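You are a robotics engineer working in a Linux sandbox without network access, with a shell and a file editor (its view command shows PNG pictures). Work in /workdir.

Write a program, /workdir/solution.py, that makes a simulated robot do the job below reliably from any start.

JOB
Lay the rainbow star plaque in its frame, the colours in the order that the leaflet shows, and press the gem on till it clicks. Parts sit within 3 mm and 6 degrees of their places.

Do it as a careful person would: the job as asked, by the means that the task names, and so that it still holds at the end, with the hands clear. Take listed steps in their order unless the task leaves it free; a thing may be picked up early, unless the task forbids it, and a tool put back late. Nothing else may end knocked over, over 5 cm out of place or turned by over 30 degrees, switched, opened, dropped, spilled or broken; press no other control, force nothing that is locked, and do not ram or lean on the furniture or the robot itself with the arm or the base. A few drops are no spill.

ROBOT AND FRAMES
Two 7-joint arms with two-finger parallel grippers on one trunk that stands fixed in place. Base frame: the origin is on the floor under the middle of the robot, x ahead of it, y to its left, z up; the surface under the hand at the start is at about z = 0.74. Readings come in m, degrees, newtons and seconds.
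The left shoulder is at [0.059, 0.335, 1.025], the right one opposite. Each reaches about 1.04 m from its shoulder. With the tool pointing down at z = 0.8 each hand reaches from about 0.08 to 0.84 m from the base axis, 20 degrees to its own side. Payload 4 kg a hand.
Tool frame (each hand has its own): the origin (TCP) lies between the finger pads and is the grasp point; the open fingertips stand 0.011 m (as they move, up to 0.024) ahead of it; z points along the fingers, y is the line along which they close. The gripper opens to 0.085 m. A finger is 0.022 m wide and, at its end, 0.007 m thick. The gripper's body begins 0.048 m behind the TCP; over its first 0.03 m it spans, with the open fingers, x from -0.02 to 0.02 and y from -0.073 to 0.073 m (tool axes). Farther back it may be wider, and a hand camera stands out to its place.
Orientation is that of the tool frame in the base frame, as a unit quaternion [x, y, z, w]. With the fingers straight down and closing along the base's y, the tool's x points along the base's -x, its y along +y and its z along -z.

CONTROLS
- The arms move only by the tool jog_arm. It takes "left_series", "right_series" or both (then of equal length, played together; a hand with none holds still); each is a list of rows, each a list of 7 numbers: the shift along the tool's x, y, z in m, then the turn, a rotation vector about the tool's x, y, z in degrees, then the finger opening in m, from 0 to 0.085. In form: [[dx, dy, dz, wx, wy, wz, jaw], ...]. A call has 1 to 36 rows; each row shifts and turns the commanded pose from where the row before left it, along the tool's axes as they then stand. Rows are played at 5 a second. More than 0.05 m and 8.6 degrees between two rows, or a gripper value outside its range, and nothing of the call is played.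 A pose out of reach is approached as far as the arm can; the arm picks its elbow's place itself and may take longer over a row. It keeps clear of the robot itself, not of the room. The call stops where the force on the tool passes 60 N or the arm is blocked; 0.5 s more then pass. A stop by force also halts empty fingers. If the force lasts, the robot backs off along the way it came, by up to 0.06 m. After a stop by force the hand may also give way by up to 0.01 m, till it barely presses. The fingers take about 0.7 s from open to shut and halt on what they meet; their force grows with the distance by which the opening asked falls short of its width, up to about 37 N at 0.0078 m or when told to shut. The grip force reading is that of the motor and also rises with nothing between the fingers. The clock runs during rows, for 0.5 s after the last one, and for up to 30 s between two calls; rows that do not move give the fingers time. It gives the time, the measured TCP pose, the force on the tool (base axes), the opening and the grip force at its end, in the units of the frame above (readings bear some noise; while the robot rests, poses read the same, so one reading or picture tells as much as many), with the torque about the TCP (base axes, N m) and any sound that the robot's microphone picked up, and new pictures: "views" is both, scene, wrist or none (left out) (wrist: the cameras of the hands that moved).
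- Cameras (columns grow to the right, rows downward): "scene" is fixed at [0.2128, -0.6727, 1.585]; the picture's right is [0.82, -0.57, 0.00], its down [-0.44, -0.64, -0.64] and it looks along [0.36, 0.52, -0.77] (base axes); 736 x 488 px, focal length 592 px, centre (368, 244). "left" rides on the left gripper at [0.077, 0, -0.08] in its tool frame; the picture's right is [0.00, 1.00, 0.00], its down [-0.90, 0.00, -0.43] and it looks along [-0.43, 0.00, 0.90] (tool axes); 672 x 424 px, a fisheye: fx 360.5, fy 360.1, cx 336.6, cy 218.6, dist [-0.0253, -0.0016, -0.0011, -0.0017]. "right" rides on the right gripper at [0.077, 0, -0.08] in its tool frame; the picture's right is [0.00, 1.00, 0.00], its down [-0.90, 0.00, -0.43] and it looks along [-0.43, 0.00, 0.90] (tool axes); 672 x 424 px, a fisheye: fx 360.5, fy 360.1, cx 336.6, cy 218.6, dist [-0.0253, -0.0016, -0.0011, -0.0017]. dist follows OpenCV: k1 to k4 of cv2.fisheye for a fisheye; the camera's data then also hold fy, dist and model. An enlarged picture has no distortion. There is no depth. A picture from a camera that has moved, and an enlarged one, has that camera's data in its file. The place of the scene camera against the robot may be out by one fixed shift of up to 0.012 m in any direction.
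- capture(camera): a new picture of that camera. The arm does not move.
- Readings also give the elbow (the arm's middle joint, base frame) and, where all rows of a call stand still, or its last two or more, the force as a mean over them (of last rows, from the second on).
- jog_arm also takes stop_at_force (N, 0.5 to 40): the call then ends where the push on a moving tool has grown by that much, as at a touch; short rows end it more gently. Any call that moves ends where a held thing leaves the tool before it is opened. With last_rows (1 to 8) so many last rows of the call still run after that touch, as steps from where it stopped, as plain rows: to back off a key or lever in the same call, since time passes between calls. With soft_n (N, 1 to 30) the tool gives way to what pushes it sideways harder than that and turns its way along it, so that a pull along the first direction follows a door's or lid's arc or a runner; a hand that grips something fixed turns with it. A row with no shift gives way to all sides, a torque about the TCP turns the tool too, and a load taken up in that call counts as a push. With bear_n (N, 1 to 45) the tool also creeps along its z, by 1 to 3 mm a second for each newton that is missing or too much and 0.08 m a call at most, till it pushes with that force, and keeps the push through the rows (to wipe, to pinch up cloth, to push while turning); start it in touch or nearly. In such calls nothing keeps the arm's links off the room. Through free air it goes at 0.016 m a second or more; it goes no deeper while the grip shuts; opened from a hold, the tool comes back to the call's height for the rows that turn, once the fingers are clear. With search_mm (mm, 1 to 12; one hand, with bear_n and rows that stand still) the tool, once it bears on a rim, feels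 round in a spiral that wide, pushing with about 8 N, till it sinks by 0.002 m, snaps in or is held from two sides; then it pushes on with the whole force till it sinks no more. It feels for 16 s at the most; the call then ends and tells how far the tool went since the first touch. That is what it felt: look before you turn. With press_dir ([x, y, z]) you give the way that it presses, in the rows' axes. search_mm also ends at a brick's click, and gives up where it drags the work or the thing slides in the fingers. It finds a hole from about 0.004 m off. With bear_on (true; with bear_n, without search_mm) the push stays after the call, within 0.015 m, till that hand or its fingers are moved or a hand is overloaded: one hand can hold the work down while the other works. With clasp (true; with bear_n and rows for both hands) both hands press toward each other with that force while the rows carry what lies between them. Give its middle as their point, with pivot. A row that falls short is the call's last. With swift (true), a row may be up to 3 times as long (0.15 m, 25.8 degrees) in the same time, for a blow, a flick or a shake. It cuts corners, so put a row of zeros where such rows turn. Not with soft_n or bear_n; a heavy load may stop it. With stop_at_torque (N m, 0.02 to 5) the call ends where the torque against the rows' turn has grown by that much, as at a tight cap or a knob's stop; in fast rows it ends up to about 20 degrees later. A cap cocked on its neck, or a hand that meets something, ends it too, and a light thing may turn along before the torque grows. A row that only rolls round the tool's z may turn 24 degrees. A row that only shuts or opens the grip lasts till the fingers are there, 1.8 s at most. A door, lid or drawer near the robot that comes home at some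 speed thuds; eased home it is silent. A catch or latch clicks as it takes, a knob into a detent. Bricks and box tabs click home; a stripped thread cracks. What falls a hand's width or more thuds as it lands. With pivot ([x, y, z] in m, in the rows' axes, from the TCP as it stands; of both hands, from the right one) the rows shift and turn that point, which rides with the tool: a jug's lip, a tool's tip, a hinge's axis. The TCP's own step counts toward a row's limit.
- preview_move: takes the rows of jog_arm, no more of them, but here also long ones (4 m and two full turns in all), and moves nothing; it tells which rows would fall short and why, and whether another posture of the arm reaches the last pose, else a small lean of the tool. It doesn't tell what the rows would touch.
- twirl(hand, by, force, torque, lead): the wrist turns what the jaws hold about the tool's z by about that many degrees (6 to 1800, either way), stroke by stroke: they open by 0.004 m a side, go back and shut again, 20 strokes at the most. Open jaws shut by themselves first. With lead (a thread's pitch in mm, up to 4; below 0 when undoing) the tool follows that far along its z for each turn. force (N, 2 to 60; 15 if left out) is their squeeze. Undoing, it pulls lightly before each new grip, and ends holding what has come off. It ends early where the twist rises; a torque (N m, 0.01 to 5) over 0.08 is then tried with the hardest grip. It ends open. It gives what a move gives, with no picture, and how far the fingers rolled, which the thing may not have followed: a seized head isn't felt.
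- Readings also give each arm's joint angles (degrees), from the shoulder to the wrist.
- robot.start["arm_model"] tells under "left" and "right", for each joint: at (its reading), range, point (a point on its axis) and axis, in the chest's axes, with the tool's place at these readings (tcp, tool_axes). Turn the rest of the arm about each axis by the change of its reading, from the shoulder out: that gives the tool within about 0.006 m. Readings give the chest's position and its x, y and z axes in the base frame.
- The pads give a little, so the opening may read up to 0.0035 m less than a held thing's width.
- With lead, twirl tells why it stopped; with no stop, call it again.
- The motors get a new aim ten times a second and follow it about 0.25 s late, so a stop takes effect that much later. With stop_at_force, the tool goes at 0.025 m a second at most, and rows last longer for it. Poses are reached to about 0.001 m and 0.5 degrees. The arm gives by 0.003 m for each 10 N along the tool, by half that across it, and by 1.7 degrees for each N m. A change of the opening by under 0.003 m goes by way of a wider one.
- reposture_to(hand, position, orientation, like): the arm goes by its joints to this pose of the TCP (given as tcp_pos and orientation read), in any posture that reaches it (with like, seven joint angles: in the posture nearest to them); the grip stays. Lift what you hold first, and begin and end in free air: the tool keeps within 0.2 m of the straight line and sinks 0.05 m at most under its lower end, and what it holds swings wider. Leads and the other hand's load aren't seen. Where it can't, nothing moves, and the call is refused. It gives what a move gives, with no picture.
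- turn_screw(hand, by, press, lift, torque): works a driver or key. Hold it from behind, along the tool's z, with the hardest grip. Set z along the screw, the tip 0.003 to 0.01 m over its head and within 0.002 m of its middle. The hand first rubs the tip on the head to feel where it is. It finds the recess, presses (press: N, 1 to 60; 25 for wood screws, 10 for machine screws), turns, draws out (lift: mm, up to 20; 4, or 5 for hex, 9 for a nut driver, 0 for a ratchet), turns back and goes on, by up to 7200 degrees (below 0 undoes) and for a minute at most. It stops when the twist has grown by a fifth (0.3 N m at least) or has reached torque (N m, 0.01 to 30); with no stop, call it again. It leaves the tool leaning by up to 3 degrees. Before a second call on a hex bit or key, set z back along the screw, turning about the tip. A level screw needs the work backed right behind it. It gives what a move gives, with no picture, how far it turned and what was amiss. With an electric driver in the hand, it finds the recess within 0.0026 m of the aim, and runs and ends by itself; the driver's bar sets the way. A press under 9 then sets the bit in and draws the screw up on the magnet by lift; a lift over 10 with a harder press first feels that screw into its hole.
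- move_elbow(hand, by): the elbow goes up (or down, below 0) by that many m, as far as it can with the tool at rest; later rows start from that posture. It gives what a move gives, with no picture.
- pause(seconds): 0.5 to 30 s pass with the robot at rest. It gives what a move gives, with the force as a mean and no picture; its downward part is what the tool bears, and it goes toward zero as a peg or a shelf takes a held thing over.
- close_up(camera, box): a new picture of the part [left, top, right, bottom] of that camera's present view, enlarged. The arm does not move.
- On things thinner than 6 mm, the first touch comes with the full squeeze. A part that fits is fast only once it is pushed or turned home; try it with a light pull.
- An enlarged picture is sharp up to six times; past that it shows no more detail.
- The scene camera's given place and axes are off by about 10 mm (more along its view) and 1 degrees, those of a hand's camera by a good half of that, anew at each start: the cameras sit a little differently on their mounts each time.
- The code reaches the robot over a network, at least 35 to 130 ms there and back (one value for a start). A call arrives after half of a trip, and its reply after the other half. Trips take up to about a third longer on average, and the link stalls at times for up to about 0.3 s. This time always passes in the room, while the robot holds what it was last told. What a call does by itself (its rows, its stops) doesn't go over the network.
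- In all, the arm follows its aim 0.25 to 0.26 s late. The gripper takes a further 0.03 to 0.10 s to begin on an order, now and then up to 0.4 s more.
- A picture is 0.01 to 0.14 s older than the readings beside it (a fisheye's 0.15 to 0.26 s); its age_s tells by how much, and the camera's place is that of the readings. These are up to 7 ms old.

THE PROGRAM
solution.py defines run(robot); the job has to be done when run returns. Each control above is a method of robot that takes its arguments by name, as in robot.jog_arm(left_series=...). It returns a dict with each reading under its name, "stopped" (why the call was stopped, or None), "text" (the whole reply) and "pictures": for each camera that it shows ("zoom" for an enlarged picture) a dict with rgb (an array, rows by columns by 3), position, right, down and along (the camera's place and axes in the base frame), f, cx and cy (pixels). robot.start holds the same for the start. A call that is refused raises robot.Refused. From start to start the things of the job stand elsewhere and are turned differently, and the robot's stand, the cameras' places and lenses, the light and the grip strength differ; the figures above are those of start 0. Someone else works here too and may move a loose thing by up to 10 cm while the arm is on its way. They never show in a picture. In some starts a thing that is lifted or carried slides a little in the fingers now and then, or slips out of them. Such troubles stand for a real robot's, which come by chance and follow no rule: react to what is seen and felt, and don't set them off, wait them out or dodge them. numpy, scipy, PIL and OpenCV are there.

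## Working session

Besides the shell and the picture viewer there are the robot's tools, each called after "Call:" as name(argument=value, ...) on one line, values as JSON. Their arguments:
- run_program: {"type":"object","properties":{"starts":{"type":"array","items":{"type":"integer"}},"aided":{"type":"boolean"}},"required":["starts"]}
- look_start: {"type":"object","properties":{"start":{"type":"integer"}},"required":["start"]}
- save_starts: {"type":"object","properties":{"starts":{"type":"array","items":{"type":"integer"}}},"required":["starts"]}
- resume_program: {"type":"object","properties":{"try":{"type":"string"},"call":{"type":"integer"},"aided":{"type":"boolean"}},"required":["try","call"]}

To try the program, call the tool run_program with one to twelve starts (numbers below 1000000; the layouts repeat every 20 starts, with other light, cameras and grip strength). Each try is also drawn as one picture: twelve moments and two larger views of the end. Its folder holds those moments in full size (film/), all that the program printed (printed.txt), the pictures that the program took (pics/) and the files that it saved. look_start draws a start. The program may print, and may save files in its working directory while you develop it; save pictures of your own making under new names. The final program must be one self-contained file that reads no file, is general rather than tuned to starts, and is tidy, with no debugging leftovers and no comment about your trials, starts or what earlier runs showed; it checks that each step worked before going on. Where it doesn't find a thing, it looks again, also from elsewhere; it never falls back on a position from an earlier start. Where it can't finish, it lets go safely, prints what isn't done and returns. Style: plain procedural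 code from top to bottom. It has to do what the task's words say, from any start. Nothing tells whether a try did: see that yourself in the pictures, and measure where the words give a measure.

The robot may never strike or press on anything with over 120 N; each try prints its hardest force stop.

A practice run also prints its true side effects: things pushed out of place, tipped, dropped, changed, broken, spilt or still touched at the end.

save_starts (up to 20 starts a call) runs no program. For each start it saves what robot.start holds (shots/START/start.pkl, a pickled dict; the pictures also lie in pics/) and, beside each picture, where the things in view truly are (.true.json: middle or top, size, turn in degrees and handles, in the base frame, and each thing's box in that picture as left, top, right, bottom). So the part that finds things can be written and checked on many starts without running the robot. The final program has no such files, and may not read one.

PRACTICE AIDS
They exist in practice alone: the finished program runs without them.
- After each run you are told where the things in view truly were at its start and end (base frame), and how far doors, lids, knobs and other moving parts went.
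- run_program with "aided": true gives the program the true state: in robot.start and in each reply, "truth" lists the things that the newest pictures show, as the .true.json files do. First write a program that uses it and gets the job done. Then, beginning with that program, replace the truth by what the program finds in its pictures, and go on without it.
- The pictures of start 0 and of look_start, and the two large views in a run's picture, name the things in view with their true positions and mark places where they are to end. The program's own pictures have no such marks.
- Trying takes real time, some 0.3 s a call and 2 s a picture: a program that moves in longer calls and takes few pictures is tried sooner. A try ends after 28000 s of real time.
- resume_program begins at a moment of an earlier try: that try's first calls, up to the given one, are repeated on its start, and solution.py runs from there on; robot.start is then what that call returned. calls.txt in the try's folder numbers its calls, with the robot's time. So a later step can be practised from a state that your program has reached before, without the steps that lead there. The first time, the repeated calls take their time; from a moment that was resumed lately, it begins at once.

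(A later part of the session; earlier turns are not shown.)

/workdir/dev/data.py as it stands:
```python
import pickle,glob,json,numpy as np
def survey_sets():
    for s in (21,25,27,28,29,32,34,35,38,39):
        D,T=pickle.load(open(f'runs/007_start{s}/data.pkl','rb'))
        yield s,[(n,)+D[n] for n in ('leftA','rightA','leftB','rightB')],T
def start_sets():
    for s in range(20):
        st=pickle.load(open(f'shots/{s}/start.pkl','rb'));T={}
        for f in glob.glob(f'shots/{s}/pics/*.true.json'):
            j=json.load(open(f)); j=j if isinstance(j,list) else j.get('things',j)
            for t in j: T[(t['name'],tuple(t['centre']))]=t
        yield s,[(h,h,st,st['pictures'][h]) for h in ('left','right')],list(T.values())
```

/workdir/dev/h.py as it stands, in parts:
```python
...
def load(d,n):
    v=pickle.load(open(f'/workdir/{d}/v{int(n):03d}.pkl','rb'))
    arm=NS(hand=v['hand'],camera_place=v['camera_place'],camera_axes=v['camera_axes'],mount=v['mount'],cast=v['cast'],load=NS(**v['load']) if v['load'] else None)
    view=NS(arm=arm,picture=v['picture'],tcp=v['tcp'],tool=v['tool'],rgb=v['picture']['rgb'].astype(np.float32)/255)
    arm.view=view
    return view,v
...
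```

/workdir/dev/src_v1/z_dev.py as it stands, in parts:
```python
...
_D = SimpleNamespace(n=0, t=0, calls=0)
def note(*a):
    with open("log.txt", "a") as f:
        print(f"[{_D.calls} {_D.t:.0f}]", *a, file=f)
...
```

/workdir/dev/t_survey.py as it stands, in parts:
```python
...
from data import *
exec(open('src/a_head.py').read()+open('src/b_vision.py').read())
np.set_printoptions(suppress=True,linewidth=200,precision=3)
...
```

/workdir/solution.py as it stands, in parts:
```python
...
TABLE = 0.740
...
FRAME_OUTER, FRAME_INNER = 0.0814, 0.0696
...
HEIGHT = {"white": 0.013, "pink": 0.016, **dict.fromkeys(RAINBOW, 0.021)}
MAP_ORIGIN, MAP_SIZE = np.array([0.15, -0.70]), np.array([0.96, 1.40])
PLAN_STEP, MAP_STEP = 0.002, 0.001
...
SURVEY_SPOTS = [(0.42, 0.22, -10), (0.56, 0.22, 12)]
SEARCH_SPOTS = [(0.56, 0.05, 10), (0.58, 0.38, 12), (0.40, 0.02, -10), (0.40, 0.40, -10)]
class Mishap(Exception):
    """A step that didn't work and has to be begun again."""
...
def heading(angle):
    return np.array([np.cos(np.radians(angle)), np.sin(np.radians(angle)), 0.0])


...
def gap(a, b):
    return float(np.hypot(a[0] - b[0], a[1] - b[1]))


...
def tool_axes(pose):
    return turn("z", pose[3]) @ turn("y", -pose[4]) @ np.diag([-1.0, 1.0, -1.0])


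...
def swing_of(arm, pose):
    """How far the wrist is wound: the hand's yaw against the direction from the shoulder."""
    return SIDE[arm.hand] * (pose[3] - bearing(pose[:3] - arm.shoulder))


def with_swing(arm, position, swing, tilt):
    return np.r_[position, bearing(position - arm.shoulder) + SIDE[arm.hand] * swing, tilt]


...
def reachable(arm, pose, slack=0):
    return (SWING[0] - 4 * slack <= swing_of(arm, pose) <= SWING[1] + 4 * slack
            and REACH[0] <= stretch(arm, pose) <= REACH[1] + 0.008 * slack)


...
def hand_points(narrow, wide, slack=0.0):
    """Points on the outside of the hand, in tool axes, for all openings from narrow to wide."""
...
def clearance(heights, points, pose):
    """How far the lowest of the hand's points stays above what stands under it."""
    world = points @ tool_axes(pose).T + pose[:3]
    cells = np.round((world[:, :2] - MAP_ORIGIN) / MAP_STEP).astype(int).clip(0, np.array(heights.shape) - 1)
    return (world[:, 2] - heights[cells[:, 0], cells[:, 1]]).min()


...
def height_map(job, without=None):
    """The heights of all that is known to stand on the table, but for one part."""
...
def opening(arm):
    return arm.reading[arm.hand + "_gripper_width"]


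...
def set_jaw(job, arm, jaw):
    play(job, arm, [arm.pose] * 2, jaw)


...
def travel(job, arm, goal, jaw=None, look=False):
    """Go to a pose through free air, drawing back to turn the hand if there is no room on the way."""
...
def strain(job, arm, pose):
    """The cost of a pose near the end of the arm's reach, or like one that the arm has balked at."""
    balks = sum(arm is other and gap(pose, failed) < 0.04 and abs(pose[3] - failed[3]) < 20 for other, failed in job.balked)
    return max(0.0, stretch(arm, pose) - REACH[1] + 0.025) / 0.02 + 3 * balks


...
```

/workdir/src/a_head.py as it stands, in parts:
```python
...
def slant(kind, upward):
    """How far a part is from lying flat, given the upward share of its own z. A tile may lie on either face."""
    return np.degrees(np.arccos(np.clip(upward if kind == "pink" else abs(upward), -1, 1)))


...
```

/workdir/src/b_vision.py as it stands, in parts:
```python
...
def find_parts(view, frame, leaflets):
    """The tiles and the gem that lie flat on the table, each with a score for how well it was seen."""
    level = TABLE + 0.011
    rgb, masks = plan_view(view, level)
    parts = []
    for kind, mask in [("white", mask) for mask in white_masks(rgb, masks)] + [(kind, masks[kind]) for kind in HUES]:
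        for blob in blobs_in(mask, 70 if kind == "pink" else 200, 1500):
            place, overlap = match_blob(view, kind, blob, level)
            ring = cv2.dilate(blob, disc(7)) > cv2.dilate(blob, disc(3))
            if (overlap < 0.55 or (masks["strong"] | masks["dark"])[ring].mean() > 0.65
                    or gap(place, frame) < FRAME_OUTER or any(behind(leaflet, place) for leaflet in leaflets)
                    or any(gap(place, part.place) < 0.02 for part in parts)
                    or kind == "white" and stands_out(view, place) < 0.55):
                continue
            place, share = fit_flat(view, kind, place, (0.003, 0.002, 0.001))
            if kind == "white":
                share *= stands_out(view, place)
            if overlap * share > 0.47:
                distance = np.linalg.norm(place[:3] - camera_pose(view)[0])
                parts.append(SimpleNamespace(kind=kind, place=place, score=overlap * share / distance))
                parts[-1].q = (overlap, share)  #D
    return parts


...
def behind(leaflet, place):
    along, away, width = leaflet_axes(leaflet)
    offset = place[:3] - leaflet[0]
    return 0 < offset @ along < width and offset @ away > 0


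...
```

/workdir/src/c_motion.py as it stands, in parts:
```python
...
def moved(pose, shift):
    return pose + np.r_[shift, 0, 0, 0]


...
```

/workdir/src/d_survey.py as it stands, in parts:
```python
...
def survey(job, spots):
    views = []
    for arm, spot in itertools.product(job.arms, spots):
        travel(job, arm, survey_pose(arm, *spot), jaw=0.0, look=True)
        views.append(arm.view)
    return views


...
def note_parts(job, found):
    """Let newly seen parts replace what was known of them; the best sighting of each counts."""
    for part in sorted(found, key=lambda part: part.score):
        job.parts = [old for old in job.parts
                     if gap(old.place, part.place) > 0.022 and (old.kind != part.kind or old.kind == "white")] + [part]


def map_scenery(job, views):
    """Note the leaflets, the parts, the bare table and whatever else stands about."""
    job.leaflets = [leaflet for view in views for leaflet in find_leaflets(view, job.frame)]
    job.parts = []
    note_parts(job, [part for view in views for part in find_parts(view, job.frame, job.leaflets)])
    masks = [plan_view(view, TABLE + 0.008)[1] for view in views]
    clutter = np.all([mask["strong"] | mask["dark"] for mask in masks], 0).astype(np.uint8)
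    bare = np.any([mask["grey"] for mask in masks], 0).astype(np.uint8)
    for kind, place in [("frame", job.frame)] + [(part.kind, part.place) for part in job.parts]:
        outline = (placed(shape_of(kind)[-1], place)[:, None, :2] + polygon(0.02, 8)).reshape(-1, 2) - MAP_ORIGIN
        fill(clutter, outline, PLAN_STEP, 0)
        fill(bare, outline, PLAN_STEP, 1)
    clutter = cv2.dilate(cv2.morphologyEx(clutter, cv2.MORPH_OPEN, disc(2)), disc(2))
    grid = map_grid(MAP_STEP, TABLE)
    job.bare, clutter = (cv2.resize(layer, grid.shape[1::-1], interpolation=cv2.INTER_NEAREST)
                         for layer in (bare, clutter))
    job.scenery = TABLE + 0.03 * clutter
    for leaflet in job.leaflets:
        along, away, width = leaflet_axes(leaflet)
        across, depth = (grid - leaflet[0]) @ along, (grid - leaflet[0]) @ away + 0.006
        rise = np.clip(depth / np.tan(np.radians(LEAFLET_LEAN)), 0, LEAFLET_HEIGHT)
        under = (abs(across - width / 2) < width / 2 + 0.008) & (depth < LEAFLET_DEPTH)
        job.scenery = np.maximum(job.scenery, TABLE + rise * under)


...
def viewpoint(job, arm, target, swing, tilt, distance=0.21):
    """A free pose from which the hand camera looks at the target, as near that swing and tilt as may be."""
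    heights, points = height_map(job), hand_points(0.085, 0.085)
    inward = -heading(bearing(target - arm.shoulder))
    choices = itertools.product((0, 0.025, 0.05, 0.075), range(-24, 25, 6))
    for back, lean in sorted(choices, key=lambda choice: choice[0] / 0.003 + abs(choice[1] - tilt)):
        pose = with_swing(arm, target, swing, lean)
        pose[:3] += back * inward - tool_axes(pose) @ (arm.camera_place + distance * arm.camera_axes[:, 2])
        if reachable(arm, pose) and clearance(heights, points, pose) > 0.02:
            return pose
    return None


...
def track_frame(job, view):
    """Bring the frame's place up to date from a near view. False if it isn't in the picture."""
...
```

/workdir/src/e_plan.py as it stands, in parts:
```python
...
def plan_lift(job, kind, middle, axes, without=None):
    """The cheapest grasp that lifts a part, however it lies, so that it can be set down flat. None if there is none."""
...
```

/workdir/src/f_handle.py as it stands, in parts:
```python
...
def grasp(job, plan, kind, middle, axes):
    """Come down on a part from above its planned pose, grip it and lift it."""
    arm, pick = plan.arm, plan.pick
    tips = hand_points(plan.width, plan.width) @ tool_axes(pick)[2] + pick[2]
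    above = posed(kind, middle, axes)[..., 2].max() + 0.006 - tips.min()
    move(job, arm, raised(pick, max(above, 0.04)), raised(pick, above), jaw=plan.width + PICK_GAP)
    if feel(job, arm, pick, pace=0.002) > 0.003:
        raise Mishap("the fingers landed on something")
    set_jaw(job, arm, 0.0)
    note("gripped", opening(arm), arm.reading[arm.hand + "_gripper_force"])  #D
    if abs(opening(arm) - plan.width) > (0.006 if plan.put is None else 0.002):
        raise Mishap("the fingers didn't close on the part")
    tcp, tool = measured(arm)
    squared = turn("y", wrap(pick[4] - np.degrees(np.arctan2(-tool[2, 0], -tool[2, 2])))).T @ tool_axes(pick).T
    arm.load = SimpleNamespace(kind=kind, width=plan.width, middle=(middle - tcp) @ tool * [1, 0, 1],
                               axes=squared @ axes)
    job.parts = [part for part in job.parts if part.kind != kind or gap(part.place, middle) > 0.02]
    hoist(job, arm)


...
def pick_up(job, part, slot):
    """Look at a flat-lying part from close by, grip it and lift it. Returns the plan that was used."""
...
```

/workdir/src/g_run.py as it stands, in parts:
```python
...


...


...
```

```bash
        note("load again", slip * [1000, 1000, 1000, 1, 1, 1], round(share, 2))  #D
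    if share > 0.5:
        load.middle = load.middle + slip[:3]
        load.axes = Rotation.from_rotvec(slip[3:], degrees=True).as_matrix() @ load.axes
    return share > 0.5


# ---------------------------------------------------------------- laying the parts

def shifted(slot, outward, sideways=0.0):
    """A place beside a slot's own, in the frame's axes."""
    return slot.place + np.r_[heading(slot.angle) * outward + heading(slot.angle + 90) * sideways, 0]


def line_up(job, arm, place, yaw):
    """Hold the part over a place in the frame, look, and return the pose that would set it there."""
    for _ in range(4):
        goal = within(job.frame, place)
        travel(job, arm, raised(pose_for(arm, goal, yaw), CARRY - goal[2]), look=True)
        check_load(arm)
        if not measure_load(arm):
            raise Mishap("the part has shifted in the fingers")
        if not track_frame(job, arm.view):
            raise Mishap("the frame isn't where it was")
        pose = pose_for(arm, within(job.frame, place), yaw)
        if not reachable(arm, pose, slack=1):
            raise Mishap("this grip no longer suits the slot")
        if gap(pose, arm.pose) < 0.008 and max(abs(pose[3:] - arm.pose[3:])) < 6:
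            return pose
    raise Mishap("the frame doesn't stay put")


def lower_tile(job, arm, slot, yaw):
    """Lower the held tile into its slot by touch. Returns how far it then hangs above the floor."""
    white = slot.kind == "white"
    points = hand_points(arm.load.width, arm.load.width + LET_GO_GAP)
    for outward, sideways in np.array(NUDGES[:2] if white else NUDGES) / 1000:
        pose = line_up(job, arm, shifted(slot, outward - (0.004 if white else 0.0002), sideways), yaw)
        drop = max(0.0018, 0.0012 - clearance(height_map(job), points, pose))
        if drop > MOST_DROP.get(slot.kind, 0.0105) + 0.002:
            raise Mishap("this grip no longer suits the slot")
        # A star tile passes the pin and its tall neighbours farther out, and moves in above the white tiles.
        wide = moved(pose, heading(job.frame[3] + slot.angle) * 0.0022)
        way = [raised(pose, 0.018)] if white else [raised(wide, 0.032), raised(wide, 0.0185), raised(pose, 0.0165)]
        move(job, arm, way[0], pace=0.008)
        short = feel(job, arm, *way[1:], raised(pose, drop))
        note("lowered", slot.kind, np.array([outward, sideways]) * 1000, round(drop * 1000, 1), (measured(arm)[0] - pose[:3]) * 1000, bool(arm.reading["stopped"]))  #D
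        check_load(arm)
        if short < min(0.0015, 0.009 - drop) or not short:
            return drop
        hoist(job, arm)
    raise Mishap(f"the {slot.kind} tile doesn't go in")


def insert_tile(job, arm, slot, yaw):
    """Set the held tile in, ease it toward the rim to leave room for the rest, and let go."""
    drop = lower_tile(job, arm, slot, yaw)
    if slot.kind == "white":
        side = np.sign(np.sin(np.radians(2 * (arm.pose[3] + 90 - job.frame[3] - slot.angle))))
        place, push = shifted(slot, -0.0006, -0.002 * side), heading(job.frame[3] + slot.angle + 30 * side) * 0.008
    else:
        place, push = shifted(slot, 0.0014), None
    move(job, arm, raised(pose_for(arm, within(job.frame, place), yaw), drop), pace=0.001)
    let_go(job, arm, push)


def press_gem(job, arm, slot, yaw):
    """Thread the gem on the pin and press till it clicks."""
    job.clicked = False
    for outward, sideways in np.array(NUDGES) / 1000:
        pose = line_up(job, arm, shifted(slot, outward, sideways), yaw)
        move(job, arm, raised(pose, 0.012), pace=0.008)
        short = feel(job, arm, raised(pose, -0.001), pace=0.001)
        note("gem", (measured(arm)[0] - pose[:3]) * 1000, job.clicked)  #D
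        check_load(arm)
        if job.clicked or short < 0.005:
            break
        hoist(job, arm)
    else:
        raise Mishap("the gem doesn't go on the pin")
    for force in (10, 18, 28):
        if not job.clicked:
            play(job, arm, [arm.pose] * 8, bear_n=force, press_dir=(-tool_axes(arm.pose)[2]).tolist())
            resume_from_reading(arm)
            note("gem", force, (measured(arm)[0] - pose[:3]) * 1000, job.clicked)  #D
    if not job.clicked:
        raise Mishap("the gem doesn't click")
    slot.actual = slot.place
    let_go(job, arm)


def seat(job, slot, place):
    """Count a slot as filled if a tile at this place, given in the base frame, sits well in it."""
    actual = relative(job.frame, place)
    stars = any(other.actual is not None for other in job.slots if other.kind != "white")
    limit = 0.0016 if slot.kind == "white" and not stars else 0.0028
    fits = (gap(actual, slot.place) < limit and abs(actual[2] - slot.place[2]) < 0.002
            and abs(wrap(actual[3] - slot.place[3], 180)) < 5)
    if fits:
        slot.actual = actual
    return fits


def inspect(job, view, slot):
    """Check in a view whether a tile sits well in its slot, and note the slot as filled or empty."""
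    guess = within(job.frame, shifted(slot, 0 if slot.kind == "white" else 0.001))
    place, share = fit_flat(view, slot.kind, guess, (0.002, 0.001, 0.0006), top_only=True)
    off = relative(job.frame, place) - slot.place  #D
    note("inspect", slot.kind, slot.angle, off[:2] @ turn("z", slot.angle)[:2, :2] * 1000, round(off[3], 2), round(share, 2))  #D
    slot.actual = None
    return share > 0.6 and seat(job, slot, place)
E
cat > src/g_run.py <<'E'


# ---------------------------------------------------------------- putting things right

def bodies_of(job, kind):
    return [corners for other, corners in known_bodies(job) if other == kind]


def stray_spots(job, view, kind):
    """Where a view shows a kind's colour that no known part accounts for, the largest patch first."""
    evidence = stray_evidence(view, kind, bodies_of(job, kind))
    blobs = sorted(blobs_in(evidence > 0, 60 if kind == "pink" else 110, 1500), key=np.sum, reverse=True)
    spots = [np.r_[MAP_ORIGIN + np.argwhere(blob).mean(0) * PLAN_STEP, RIM] for blob in blobs]
    return [spot for spot in spots if not any(behind(leaflet, spot) for leaflet in job.leaflets)]


def nearest_arm(job, spot):
    return min(job.arms, key=lambda arm: gap(arm.shoulder, spot) - 0.05 * (arm is job.busy))


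def rescue(job, kind, spot):
    """Measure a part from three sides and, unless it lies well, set it down flat. False if no part is there."""
    arm = nearest_arm(job, spot)
    angles = [(30, 12), (140, 12), (250, 12)]
    views = look_at(job, arm, spot, angles if swing_of(arm, arm.pose) < 140 else angles[::-1])
    if len(views) < 2:
        return False
    middle, axes, share = fit_stray(views, kind, bodies_of(job, kind), spot)
    place = np.r_[middle - axes[:, 2] * HEIGHT[kind] / 2, bearing(axes[:, 0])]
    note("stray", kind, spot, middle, round(place[3]), round(slant(kind, axes[2, 2])), round(share, 2), truth_near(arm, middle))  #D
    if share < 0.45:
        return False
    if slant(kind, axes[2, 2]) < (15 if kind == "pink" else 5):
        if abs(place[2] - TABLE) < 0.004 and kind == "pink":
            note_parts(job, [SimpleNamespace(kind=kind, place=np.r_[place[:2], TABLE, 0], score=0)])
            return True
        if gap(place, job.frame) < FRAME_INNER and kind != "pink":
            track_frame(job, views[-1])
            if any(seat(job, slot, place) for slot in job.slots if slot.kind == kind):
                return True
    plan = plan_lift(job, kind, middle, axes)
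    if plan is None:
        raise Mishap(f"the fingers can't get at the stray {kind} part")
    note("lift", plan.arm.hand, plan.width, plan.pick, round(plan.cost, 2))  #D
    travel(job, plan.arm, raised(plan.pick, HOVER), jaw=plan.width + PICK_GAP)
    grasp(job, plan, kind, middle, axes)
    put_aside(job, plan.arm)
    return True


def view_frame(job):
    """A view of the frame from above, with its place and the parts round it brought up to date."""
    for _ in range(3):
        arm, before = nearest_arm(job, job.frame), job.frame
        for view in look_at(job, arm, np.r_[job.frame[:2], RIM], [(np.clip(swing_of(arm, arm.pose), 20, 100), -18)]):
            if not track_frame(job, view):
                seek_frame(job)
            elif gap(before, job.frame) < 0.004:
                note_parts(job, find_parts(view, job.frame, job.leaflets))
                return view
    raise Mishap("the frame can't be looked over")


def tidy_frame(job):
    """Look the frame over and take out whatever lies on it wrongly."""
    for _ in range(4):
        view = view_frame(job)
        for check_slots in (False, True):
            for slot in job.slots[:-1]:
                if check_slots and slot.actual is not None:
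                    inspect(job, view, slot)
            strays = [(kind, spot) for kind in HEIGHT if kind == "white" or not bodies_of(job, kind)
                      for spot in stray_spots(job, view, kind) if gap(spot, job.frame) < FRAME_OUTER + 0.03]
            if strays:
                break
        note("tidy", strays)  #D
        if not any(rescue(job, kind, spot) for kind, spot in strays):
            return


def choose_part(job, kind):
    """A part of this kind that lies flat on the table. If none is known, the table is searched."""
    for spots in [[]] + [[spot] for spot in SURVEY_SPOTS + SEARCH_SPOTS]:
        views = survey(job, spots)
        note_parts(job, [part for view in views for part in find_parts(view, job.frame, job.leaflets)])
        if not any(part.kind == kind for part in job.parts):
            spots = [spot for view in views for spot in stray_spots(job, view, kind)
                     if job.bare[tuple(((spot[:2] - MAP_ORIGIN) / MAP_STEP).astype(int))]]
            any(rescue(job, kind, spot) for spot in sorted(spots, key=lambda spot: gap(spot, job.frame))[:2])
        known = [part for part in job.parts if part.kind == kind]
        if known:
            return min(known, key=lambda part: gap(part.place, job.frame) - 0.01 * part.score)
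    raise Mishap(f"no {kind} part is to be seen")


def free_hand(job):
    """Set down whatever the working hand holds and raise it."""
    arm = job.busy
    if arm and arm.load:
        hoist(job, arm)
        put_aside(job, arm)
    elif arm:
        set_jaw(job, arm, opening(arm) + LET_GO_GAP)
        move(job, arm, raised(arm.pose, max(0, TABLE + 0.16 - arm.pose[2])), look=True)
        note_parts(job, find_parts(arm.view, job.frame, job.leaflets))


# ---------------------------------------------------------------- the job

def fill_slot(job, slot):
    """Fetch a part and lay it in its slot, or set it where it is easier to take if no grip suits both places."""
    slot.tries += 1
    part = choose_part(job, slot.kind)
    if slot.kind == "pink" and slot.tries > 1:
        job.parts = [other for other in job.parts if other is not part]
        rescue(job, "pink", part.place[:3])
        part = choose_part(job, "pink")
    plan = pick_up(job, part, slot)
    provoke(job, plan.arm, slot)  #D
    if plan.put is None:
        put_aside(job, plan.arm)
    elif slot.kind == "pink":
        press_gem(job, plan.arm, slot, plan.put[3])
    else:
        insert_tile(job, plan.arm, slot, plan.put[3])
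        if not (track_frame(job, plan.arm.view) and inspect(job, plan.arm.view, slot)):
            raise Mishap(f"the {slot.kind} tile doesn't seem to sit well")


def empty_slots(job):
    return [slot for slot in job.slots if slot.actual is None]


def run(robot):
    job = SimpleNamespace(robot=robot, arms=[make_arm(hand, robot.start) for hand in SIDE], busy=None,
                          frame=np.array([0, 0, TABLE, 0.0]), parts=[], slots=[], leaflets=[], balked=[],
                          clicked=False, scenery=map_grid(MAP_STEP, TABLE)[..., 2], bare=None)
    mishaps, troubled = 0, False
    restore(job)  #D
    while mishaps < MOST_MISHAPS and (empty_slots(job) or not job.slots):
        try:
            if troubled:
                free_hand(job)
            if not job.slots:
                get_bearings(job)
            elif troubled or len(empty_slots(job)) == 1:
                tidy_frame(job)
            slot, troubled = empty_slots(job)[0], False
            if slot.tries == MOST_TRIES:
                break
            keep(job)  #D
            fill_slot(job, slot)
        except (Mishap, robot.Refused) as mishap:
            note("MISHAP", mishap)  #D
            print(f"Beginning the step again: {mishap}")
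            mishaps, troubled = mishaps + 1, True
    try:
        if troubled:
            free_hand(job)
        park(job)
    except (Mishap, robot.Refused) as mishap:
        print(f"The hand couldn't be taken clear: {mishap}")
    if not job.slots:
        print("Not done: the frame or the leaflet wasn't found, and nothing was laid.")
    elif empty_slots(job):
        missing = ", ".join("gem" if slot.kind == "pink" else slot.kind + " tile" for slot in empty_slots(job))
        print(f"Not done: still missing from the frame are {missing}.")
    else:
        print("Done: all twelve tiles lie in the frame and the gem has clicked on.")
E
sed -i 's/^MOST_DROP = /MOST_MISHAPS, MOST_TRIES = 30, 8\nMOST_DROP = /' src/a_head.py
cat src/a_head.py | sed -n 18,56p
```

```text
SIDE = {"left": 1, "right": -1}

TABLE = 0.740
FLOOR = TABLE + 0.010
RIM = TABLE + 0.015
PIN_TOP = TABLE + 0.038
FRAME_OUTER, FRAME_INNER = 0.0814, 0.0696
STAR_RADIUS, WHITE_RADIUS = 0.03464, 0.0605
TILE_WIDTH, GEM_WIDTH = 0.0341, 0.0255
TILE = np.array([[0.0306, -0.0016], [0.0306, 0.0016], [0, 0.0192],
                 [-0.0306, 0.0016], [-0.0306, -0.0016], [0, -0.0192]])
LEAFLET_LEAN, LEAFLET_HEIGHT, LEAFLET_DEPTH = 27.0, 0.27, 0.20

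HUES = {"red": (0, 12), "orange": (26, 11), "yellow": (55, 16), "green": (115, 30),
        "blue": (215, 25), "purple": (275, 25), "pink": (330, 14)}
RAINBOW = [colour for colour in HUES if colour != "pink"]
HEIGHT = {"white": 0.013, "pink": 0.016, **dict.fromkeys(RAINBOW, 0.021)}

MAP_ORIGIN, MAP_SIZE = np.array([0.15, -0.70]), np.array([0.96, 1.40])
PLAN_STEP, MAP_STEP = 0.002, 0.001

WRIST_TO_TCP = 0.309
REACH = (0.30, 0.718)
SWING = (2.0, 338.0)
POSTURE = [-20, 25, -50, 82, 18, 85, 145]
CARRY = TABLE + 0.046
HOVER = 0.07
PICK_GAP, LET_GO_GAP = 0.014, 0.007
MOST_MISHAPS, MOST_TRIES = 30, 8
MOST_DROP = {"white": 0.0028, "pink": 0.0}
LEANS = list(itertools.product(range(-48, 25, 4), range(-45, 46, 15)))
NUDGES = [(0, 0), (0, 0), (-0.5, 0), (0, 0.7), (0, -0.7), (0.7, 0), (-0.5, 1.2), (-0.5, -1.2)]
SURVEY_SPOTS = [(0.42, 0.22, -10), (0.56, 0.22, 12)]
SEARCH_SPOTS = [(0.56, 0.05, 10), (0.58, 0.38, 12), (0.40, 0.02, -10), (0.40, 0.40, -10)]


class Mishap(Exception):
    """A step that didn't work and has to be begun again."""
```

```bash
cd /workdir && grep -h -m1 -o "heard.\{0,60\}" runs/01*/log.txt | sort | uniq -c; grep -h -o "heard: [a-z ,]*" runs/0*/log.txt | sort | uniq -c; python3 - <<'E'
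p='src/f_handle.py'; s=open(p).read()
a=s.index("    squared = "); b=s.index("    job.parts = [part for part in job.parts if part.kind != kind")
s=s[:a]+'''    squared = tool_axes(np.r_[pick[:4], np.degrees(np.arctan2(-tool[2, 0], -tool[2, 2])), pick[5]])
    arm.load = SimpleNamespace(kind=kind, width=plan.width, middle=(middle - tcp) @ tool * [1, 0, 1],
                               axes=squared.T @ axes)
'''+s[b:]
s=s.replace("job.parts = [other for other in job.parts if other is not part]","forget(job, part)")
open(p,'w').write(s)
p='src/d_survey.py'; s=open(p).read()
s=s.replace('''def map_scenery(''','''def forget(job, part):
    job.parts = [other for other in job.parts if other is not part]


def map_scenery(''')
s=s.replace("if reachable(arm, pose) and clearance(heights, points, pose) > 0.02:","if reachable(arm, pose) and strain(job, arm, pose) < 3 and clearance(heights, points, pose) > 0.02:")
open(p,'w').write(s)
p='src/b_vision.py'; s=open(p).read()
s=s.replace("or gap(place, frame) < FRAME_OUTER or any(behind(leaflet, place) for leaflet in leaflets)","or gap(place, frame) < FRAME_OUTER + 0.02 or any(behind(leaflet, place) for leaflet in leaflets)")
open(p,'w').write(s)
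p='src/g_run.py'; s=open(p).read()
s=s.replace('''unless it lies well, set it down flat. False if no part is there."""''','''unless it lies well, set it down flat. True if it was moved."""''')
a=s.index("    if slant(kind, axes[2, 2]) < (15"); b=s.index("    plan = plan_lift(job, kind, middle, axes)")
s=s[:a]+'''    if kind == "pink" and slant(kind, axes[2, 2]) < 20 and abs(place[2] - TABLE) < 0.004:
        if gap(place, job.frame) > FRAME_OUTER + 0.025:
            note_parts(job, [SimpleNamespace(kind=kind, place=np.r_[place[:2], TABLE, 0], score=0)])
            return False
    if kind != "pink" and slant(kind, axes[2, 2]) < 5 and gap(place, job.frame) < FRAME_INNER:
        if track_frame(job, views[-1]) and any(seat(job, slot, place) for slot in job.slots if slot.kind == kind):
            return False
'''+s[b:]
a=s.index("def tidy_frame"); b=s.index("def free_hand")
s=s[:a]+'''def take_out_stray(job, view):
    """Take one part off the frame that a view shows lying on it out of place. False if there is none."""
    strays = [(kind, spot) for kind in HEIGHT if kind == "white" or not bodies_of(job, kind)
              for spot in stray_spots(job, view, kind) if gap(spot, job.frame) < FRAME_OUTER + 0.04]
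    note("tidy", strays)  #D
    return any(rescue(job, kind, spot) for kind, spot in strays)


def tidy_frame(job):
    """Look the frame over till it holds nothing but tiles that sit well."""
    for _ in range(4):
        view = view_frame(job)
        if not take_out_stray(job, view):
            seated = [inspect(job, view, slot) for slot in job.slots if slot.actual is not None]
            if all(seated) or not take_out_stray(job, view):
                return


def choose_part(job, kind):
    """A part of this kind that lies flat on the table. If none is known, the table is searched."""
    for spots in ([], SURVEY_SPOTS, SEARCH_SPOTS, SURVEY_SPOTS):
        views = survey(job, spots)
        note_parts(job, [part for view in views for part in find_parts(view, job.frame, job.leaflets)])
        if not any(part.kind == kind for part in job.parts):
            strays = [spot for view in views for spot in stray_spots(job, view, kind)
                      if job.bare[tuple(((spot[:2] - MAP_ORIGIN) / MAP_STEP).astype(int))]]
            for spot in sorted(strays, key=lambda spot: gap(spot, job.frame))[:4]:
                if rescue(job, kind, spot) or any(part.kind == kind for part in job.parts):
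                    break
        known = [part for part in job.parts if part.kind == kind]
        if known:
            return min(known, key=lambda part: gap(part.place, job.frame) - 0.01 * part.score)
    raise Mishap(f"no {kind} part is to be seen")


def lay_flat(job, kind):
    """Make sure that the next part of a kind lies flat and free. The gem may need several turns to get upright."""
    for _ in range(5 if kind == "pink" else 1):
        part = choose_part(job, kind)
        forget(job, part)
        if not rescue(job, kind, part.place[:3] + [0, 0, HEIGHT[kind] / 2]):
            return


'''+s[b:]
a=s.index("    part = choose_part(job, slot.kind)\n"); b=s.index("    provoke(")
s=s[:a]+'''    if slot.tries > (1 if slot.kind == "pink" else 3):
        lay_flat(job, slot.kind)
    plan = pick_up(job, choose_part(job, slot.kind), slot)
'''+s[b:]
open(p,'w').write(s)
E
cat >> src/z_dev.py <<'E'
def truth_near(arm, middle):
    t = [e for e in arm.reading.get("truth") or [] if "tile" in e["name"] or "gem" in e["name"]]
    if not t: return ""
    e = min(t, key=lambda e: np.linalg.norm(np.array(e["centre"]) - middle))
    return f"TRUE {e['name'][:4]} {e['centre']} yaw {e['yaw']} tilt {e['tilt']}"
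def keep(job):
    arms = [dict(vars(a), view=None, lens=None, reading=None) for a in job.arms]
    d = dict(vars(job), robot=None, arms=arms, busy=job.busy and job.busy.hand, balked=[], scenery=job.scenery.astype(np.float32))
    import zlib
    open(f"state{_D.calls + 2:04d}.z", "wb").write(zlib.compress(pickle.dumps(d)))
def restore(job):
    if not RESUME: return
    import zlib, base64
    d = pickle.loads(zlib.decompress(base64.b64decode(RESUME)))
    for a, old in zip(job.arms, d["arms"]):
        vars(a).update(old, reading=job.robot.start)
    vars(job).update(d, robot=job.robot, arms=job.arms, busy=next((a for a in job.arms if a.hand == d["busy"]), None))
    _D.calls = RESUME_CALL - 2
_make_arm = make_arm
def make_arm(hand, start):
    return _make_arm(hand, start) if not RESUME else SimpleNamespace(hand=hand)
def provoke(job, arm, slot):
    if not DROP or slot.tries > DROP.get("tries", 1) or arm.load is None or (DROP.get("kinds") and slot.kind not in DROP["kinds"]): return
    rng = np.random.default_rng([DROP["seed"], _D.calls, int(job.frame[0] * 1000)])
    if rng.random() > DROP["p"]: return
    for _ in range(200):
        xy = job.frame[:3] + heading(rng.uniform(0, 360)) * DROP["radius"] * rng.uniform() ** 0.6
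        pose = with_swing(arm, np.r_[xy[:2], arm.pose[2] + rng.uniform(0, 0.02) + abs(DROP["lean"]) / 3000], np.clip(swing_of(arm, arm.pose) + rng.uniform(-60, 60), 20, 320),
                          np.clip(arm.pose[4] + rng.uniform(-1, 0.5) * DROP["lean"], -70, 30), rng.uniform(-0.7, 0.7) * DROP["lean"])
        if reachable(arm, pose) and clearance(height_map(job), hand_points(0.06, 0.06), pose) > 0.005:
            travel(job, arm, pose)
            set_jaw(job, arm, opening(arm) + 0.025)
            arm.load = None
            raise Mishap("PROVOKED " + slot.kind)
E
cat > build.sh <<'E'
#!/bin/bash
# ./build.sh [final] ; env DROP='dict(...)' RESUME=runs/x/stateNNNN.z
cd /workdir
if [ "$1" = final ]; then cat src/[a-y]_*.py | grep -v '#D$' > solution.py; else cat src/[a-z]_*.py > solution.py
echo "DROP = ${DROP:-None}" >> solution.py
if [ -n "$RESUME" ]; then echo "RESUME = '$(base64 -w0 $RESUME)'; RESUME_CALL = int('$(basename $RESUME .z | cut -c6-)')" >> solution.py; else echo "RESUME = None" >> solution.py; fi
fi
python3 -m pyflakes solution.py 2>/dev/null; python3 -c "import solution"
E
./build.sh; cat dev/t_survey.py | head -50; sed -i 's/(height_map(job))/(height_map(job))/' src/z_dev.py
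```

```text
      1 heard: snap
      6 heard: snap|stopped in row 15 (left hand): the force on the tool 
      4 heard: snap|stopped in row 15 (right hand): the force on the tool
      1 heard: pop
     13 heard: snap
import sys,time;sys.path.insert(0,'dev')
from data import *
exec(open('src/a_head.py').read()+open('src/b_vision.py').read())
np.set_printoptions(suppress=True,linewidth=200,precision=3)
NM={'white':'low diamond tile','pink':'centre gem'}
for s,V,T in list(survey_sets()):
    st=pickle.load(open(f'shots/{s%20}/start.pkl','rb'))
    arms={h:make_arm(h,st) for h in SIDE}; views=[]; t0=time.time()
    for n,h,r,p in V:
        arms[h].reading=r; v=make_view(arms[h],p); views.append(v)
        if n[-1]=='A': balance_white(v)
    F=[t for t in T if t['name']=='plaque frame'][0]; fr=np.r_[F['centre'],0]
    L=[l for v in views for l in find_leaflets(v,fr)]
    best={}; false=[]
    for v in views:
        for p in find_parts(v,fr,L):
            c=[t for t in T if t['name']==NM.get(p.kind,'tall diamond tile')]; t=min(c,key=lambda t:gap(t['centre'],p.place))
            e=gap(t['centre'],p.place)
            if e<.04: k=tuple(t['centre']); best[k]=max(best.get(k,(0,)),(round(float(p.q[0]*p.q[1]),2),p.kind[:2]))
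            elif p.q[0]*p.q[1]>.35: false.append(f"{p.kind} {p.place[:2]} {p.q[0]:.2f} {p.q[1]:.2f}")
    print(s,'n',len(best),'worst',[(float(a),b) for a,b in sorted(best.values())[:3]],'FALSE',false,' missed',[(t['name'],t['centre']) for t in T if ('tile' in t['name'] or 'gem' in t['name']) and tuple(t['centre']) not in best],round(time.time()-t0,1))
```

```bash
cd /workdir && python3 dev/t_survey.py 2>&1 | cut -c1-330; cd dev; python3 - <<'E'
from h import *
view,v=load('runs/012_start6',30)
print([(p.kind,p.place,p.q) for p in S.find_parts(view,v['frame'],v['leaflets'])])
E
```

```text
21 n 13 worst [(0.82, 'pi'), (0.89, 'wh'), (0.89, 'wh')] FALSE []  missed [] 17.3
25 n 13 worst [(0.76, 'wh'), (0.8, 'wh'), (0.83, 'pi')] FALSE []  missed [] 14.6
27 n 13 worst [(0.87, 'wh'), (0.89, 'pi'), (0.89, 'wh')] FALSE []  missed [] 14.4
28 n 13 worst [(0.79, 'wh'), (0.82, 'wh'), (0.83, 'wh')] FALSE []  missed [] 14.9
29 n 13 worst [(0.83, 'pi'), (0.86, 'wh'), (0.88, 'wh')] FALSE []  missed [] 11.6
32 n 13 worst [(0.79, 'pi'), (0.79, 'wh'), (0.9, 'gr')] FALSE []  missed [] 15.1
34 n 13 worst [(0.83, 'pi'), (0.84, 'gr'), (0.86, 'wh')] FALSE []  missed [] 14.6
35 n 13 worst [(0.76, 'pi'), (0.83, 'wh'), (0.9, 'gr')] FALSE []  missed [] 13.4
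38 n 13 worst [(0.74, 'wh'), (0.77, 'pi'), (0.88, 'wh')] FALSE []  missed [] 14.1
39 n 13 worst [(0.82, 'wh'), (0.85, 'wh'), (0.9, 'gr')] FALSE []  missed [] 11.9
[('white', array([ 0.733,  0.291,  0.74 , 80.467]), (np.float32(0.9634146), np.float64(0.8717948717948718)))]
```

```bash
cd /workdir && DROP='dict(p=0.8,radius=0.10,lean=10,seed=1)' ./build.sh && cat > dev/sumlog.py <<'E'
import sys,re,glob
for d in sys.argv[1:]:
    L=open(d+'/log.txt').read().split('\n'); out=[]; tidy=False
    for l in L:
        m=re.match(r'\[(\d+) (\d+)\] (.*)',l)
        if not m: continue
        t=re.sub(r'\s+',' ',m.group(3)).strip()
        if t.startswith('MISHAP'): out.append(f'\n !![{m.group(1)}] '+t[7:].replace("hand didn't get there: stopped in row",'')[:62]+';')
        elif t.startswith('lowered'):
            w=re.findall(r'-?\d+\.?\d*',t); tidy=False; out.append(t.split()[1][:2]+('X%.0f'%float(w[-1]) if t.endswith('True') else ''))
        elif t.startswith('tidy'): tidy=True; out.append('T%d'%t.count('array'))
        elif t.startswith('inspect'):
            w=[float(x) for x in re.findall(r'-?\d+\.?\d*',t)]
            if not tidy or w[4]<.75 or (w[1]**2+w[2]**2)**.5>(1.5 if 'white' in t else 2.5): out.append(('%s%d'%(t.split()[1][:2],w[0]) if tidy else '')+f'({w[1]:.1f},{w[2]:.1f},{w[3]:.0f}°,{w[4]})')
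        elif t.startswith('load again'): out.append('LOAD'+t[10:])
        elif t.startswith('stray'): out.append('STRAY '+re.sub(r'\[[^\]]*\] ','',t[6:],1))
        elif t.startswith('lift'): w=re.findall(r'-?\d+\.?\d*',t); out.append('lift(w%.3f t%.0f r%.0f c%s)'%(float(w[0]),float(w[5]),float(w[6]),w[7]))
        elif t.startswith('aside'): w=re.findall(r'-?\d+\.?\d*',t); out.append('aside(t%.0f r%.0f s%.0f)'%(float(w[4]),float(w[5]),float(w[6])))
        elif t.startswith('gem'): out.append(t)
        elif 'heard' in t: out.append('<'+t[t.index('heard')+7:].split('|')[0]+'>')
    print(d,L[-2][:12],' '.join(out)); print(open(d+'/printed.txt').read().strip().split('\n')[-1][:200])
E
```

```text
(no output)
```

Call:
run_program(starts=[13,16], aided=true)

```text
start 13: the program ran to its end; ended at 2555 s after 653 calls; force stops 0; side effects: none; picture: runs/013_start13/film.png
truly, at the start (base frame, m): plaque frame middle [0.608, 0.017, 0.759], turned -80.0 degrees; low diamond tile middle [0.462, 0.185, 0.746], turned -53.0 degrees; tall diamond tile middle [0.355, 0.153, 0.75], turned -103.0 degrees; low diamond tile middle [0.564, 0.173, 0.746], turned -8.0 degrees; tall diamond tile middle [0.481, -0.149, 0.75], turned -109.0 degrees; low diamond tile middle [0.47, 0.276, 0.746], turned -113.0 degrees; tall diamond tile middle [0.677, 0.184, 0.75], turned 72.0 degrees; low diamond tile middle [0.585, -0.172, 0.746], turned -41.0 degrees; tall diamond tile middle [0.564, -0.274, 0.75], turned -61.0 degrees; low diamond tile middle [0.402, -0.033, 0.746], turned 4.0 degrees; tall diamond tile middle [0.796, 0.224, 0.75], turned -115.0 degrees; low diamond tile middle [0.387, -0.295, 0.746], turned 77.0 degrees; tall diamond tile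 middle [0.369, -0.142, 0.75], turned -72.0 degrees; centre gem middle [0.396, 0.059, 0.748], turned -63.0 degrees; faceted bead middle [0.509, 0.424, 0.76], turned -90.0 degrees; large bead middle [0.559, 0.424, 0.763], turned -90.0 degrees
truly, at the end (base frame, m): plaque frame middle [0.608, 0.011, 0.759], turned -79.0 degrees; low diamond tile middle [0.562, -0.029, 0.756], turned -49.0 degrees; tall diamond tile middle [0.643, 0.018, 0.76], turned 11.0 degrees; low diamond tile middle [0.653, 0.051, 0.756], turned -49.0 degrees; tall diamond tile middle [0.632, -0.016, 0.76], turned -49.0 degrees; low diamond tile middle [0.55, 0.031, 0.756], turned -109.0 degrees; tall diamond tile middle [0.596, -0.023, 0.76], turned 71.0 degrees; low diamond tile middle [0.665, -0.009, 0.756], turned 71.0 degrees; tall diamond tile middle [0.572, 0.004, 0.76], turned 11.0 degrees; low diamond tile middle [0.619, -0.048, 0.756], turned 11.0 degrees; tall diamond tile middle [0.584, 0.037, 0.76], turned -49.0 degrees; low diamond tile middle [0.596, 0.07, 0.756], turned -169.0 degrees; tall diamond tile middle [0.619, 0.044, 0.76], turned -109.0 degrees; centre gem middle [0.45, 0.0, 0.748], turned -59.0 degrees; leaflet middle [0.839, -0.049, 0.873], turned -93.0 degrees; thumb nut middle [0.484, -0.415, 0.745], turned -90.0 degrees
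Beginning the step again: PROVOKED white
Beginning the step again: PROVOKED white
Beginning the step again: PROVOKED white
Beginning the step again: this grip no longer suits the slot
Beginning the step again: PROVOKED white
Beginning the step again: PROVOKED red
Beginning the step again: PROVOKED yellow
Beginning the step again: PROVOKED green
Beginning the step again: the fingers can't get at the stray white part
Beginning the step again: PROVOKED pink
Beginning the step again: the left hand didn't get there: out of reach
Beginning the step again: the left hand didn't get there: out of reach
Beginning the step again: the left hand didn't get there: out of reach
Beginning the step again: the left hand didn't get there: out of reach
Beginning the step again: the left hand didn't get there: out of reach
Beginning the step again: the left hand didn't get there: out of reach
Beginning the step again: the left hand didn't get there: out of reach
Beginning the step again: the left hand didn't get there: out of reach
Beginning the step again: the fingers can't get at the stray white part
Beginning the step again: the left hand didn't get there: out of reach
Beginning the step again: the left hand didn't get there: out of reach
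Beginning the step again: the fingers can't get at the stray white part
Beginning the step again: the left hand didn't get there: out of reach
Beginning the step again: the left hand didn't get there: out of reach
Beginning the step again: the left hand didn't get there: out of reach
Beginning the step again: the left hand didn't get there: out of reach
Beginning the step again: the fingers can't get at the stray white part
Beginning the step again: the fingers can't get at the stray white part
Beginning the step again: the fingers can't get at the stray white part
Beginning the step again: the left hand didn't get there: out of reach
The hand couldn't be taken clear: the left hand didn't get there: out of reach
Not done: still missing from the frame are gem.

start 16: the program ran to its end; ended at 504 s after 145 calls; force stops 0; side effects: sp low1 is still touched; picture: runs/013_start16/film.png
truly, at the start (base frame, m): plaque frame middle [0.606, -0.059, 0.759], turned -90.0 degrees; low diamond tile middle [0.514, 0.084, 0.746], turned -35.0 degrees; tall diamond tile middle [0.609, 0.253, 0.75], turned 176.0 degrees; low diamond tile middle [0.4, 0.078, 0.746], turned 100.0 degrees; tall diamond tile middle [0.732, -0.389, 0.75], turned -79.0 degrees; low diamond tile middle [0.554, 0.183, 0.746], turned -10.0 degrees; tall diamond tile middle [0.47, 0.183, 0.75], turned 64.0 degrees; low diamond tile middle [0.446, -0.156, 0.746], turned -108.0 degrees; tall diamond tile middle [0.649, -0.249, 0.75], turned -110.0 degrees; low diamond tile middle [0.48, -0.249, 0.746], turned -108.0 degrees; tall diamond tile middle [0.669, 0.164, 0.75], turned 23.0 degrees; low diamond tile middle [0.559, -0.322, 0.746], turned 92.0 degrees; tall diamond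 tile middle [0.336, -0.271, 0.75], turned 41.0 degrees; centre gem middle [0.556, -0.246, 0.748], turned 77.0 degrees; faceted bead middle [0.509, 0.324, 0.76], turned -90.0 degrees; large bead middle [0.559, 0.324, 0.763], turned -90.0 degrees
truly, at the end (base frame, m): plaque frame middle [0.608, -0.062, 0.759], turned -89.0 degrees; low diamond tile middle [0.659, -0.03, 0.756], turned 121.0 degrees; tall diamond tile middle [0.609, 0.253, 0.75], turned 176.0 degrees; low diamond tile middle [0.442, -0.032, 0.798], turned 58.0 degrees; tall diamond tile middle [0.732, -0.389, 0.75], turned -79.0 degrees; low diamond tile middle [0.554, 0.183, 0.746], turned -10.0 degrees; tall diamond tile middle [0.47, 0.183, 0.75], turned 64.0 degrees; low diamond tile middle [0.659, -0.09, 0.756], turned -116.0 degrees; tall diamond tile middle [0.649, -0.249, 0.75], turned -110.0 degrees; low diamond tile middle [0.61, -0.122, 0.756], turned -179.0 degrees; tall diamond tile middle [0.669, 0.164, 0.75], turned 23.0 degrees; low diamond tile middle [0.559, -0.322, 0.746], turned 92.0 degrees; tall diamond tile middle [0.336, -0.271, 0.75], turned 41.0 degrees; centre gem middle [0.556, -0.246, 0.748], turned 77.0 degrees; round bead middle [0.509, 0.376, 0.76], turned -90.0 degrees; faceted bead middle [0.509, 0.324, 0.76], turned -90.0 degrees
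Beginning the step again: PROVOKED white
Beginning the step again: the fingers didn't close on the part
Beginning the step again: PROVOKED white
Beginning the step again: the right hand didn't get there: out of reach
Beginning the step again: the right hand didn't get there: out of reach
Beginning the step again: the right hand didn't get there: out of reach
Beginning the step again: the right hand didn't get there: out of reach
Beginning the step again: the right hand didn't get there: out of reach
Beginning the step again: the right hand didn't get there: out of reach
Beginning the step again: the right hand didn't get there: out of reach
Beginning the step again: the right hand didn't get there: out of reach
Beginning the step again: the right hand didn't get there: out of reach
Beginning the step again: the right hand didn't get there: out of reach
Beginning the step again: the right hand didn't get there: out of reach
Beginning the step again: the right hand didn't get there: out of reach
Beginning the step again: the right hand didn't get there: out of reach
Beginning the step again: the right hand didn't get there: out of reach
Beginning the step again: the right hand didn't get there: out of reach
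Beginning the step again: the right hand didn't get there: out of reach
Beginning the step again: the right hand didn't get there: out of reach
Beginning the step again: the right hand didn't get there: out of reach
Beginning the step again: the right hand didn't get there: out of reach
Beginning the step again: the right hand didn't get there: out of reach
Beginning the step again: the right hand didn't get there: out of reach
Beginning the step again: the right hand didn't get there: out of reach
Beginning the step again: the right hand didn't get there: out of reach
Beginning the step again: the right hand didn't get there: out of reach
Beginning the step again: the right hand didn't get there: out of reach
Beginning the step again: the right hand didn't get there: out of reach
Beginning the step again: the right hand didn't get there: out of reach
The hand couldn't be taken clear: the right hand didn't get there: out of reach
Not done: still missing from the frame are white tile, white tile, white tile, red tile, orange tile, yellow tile, green tile, blue tile, purple tile, gem.
```

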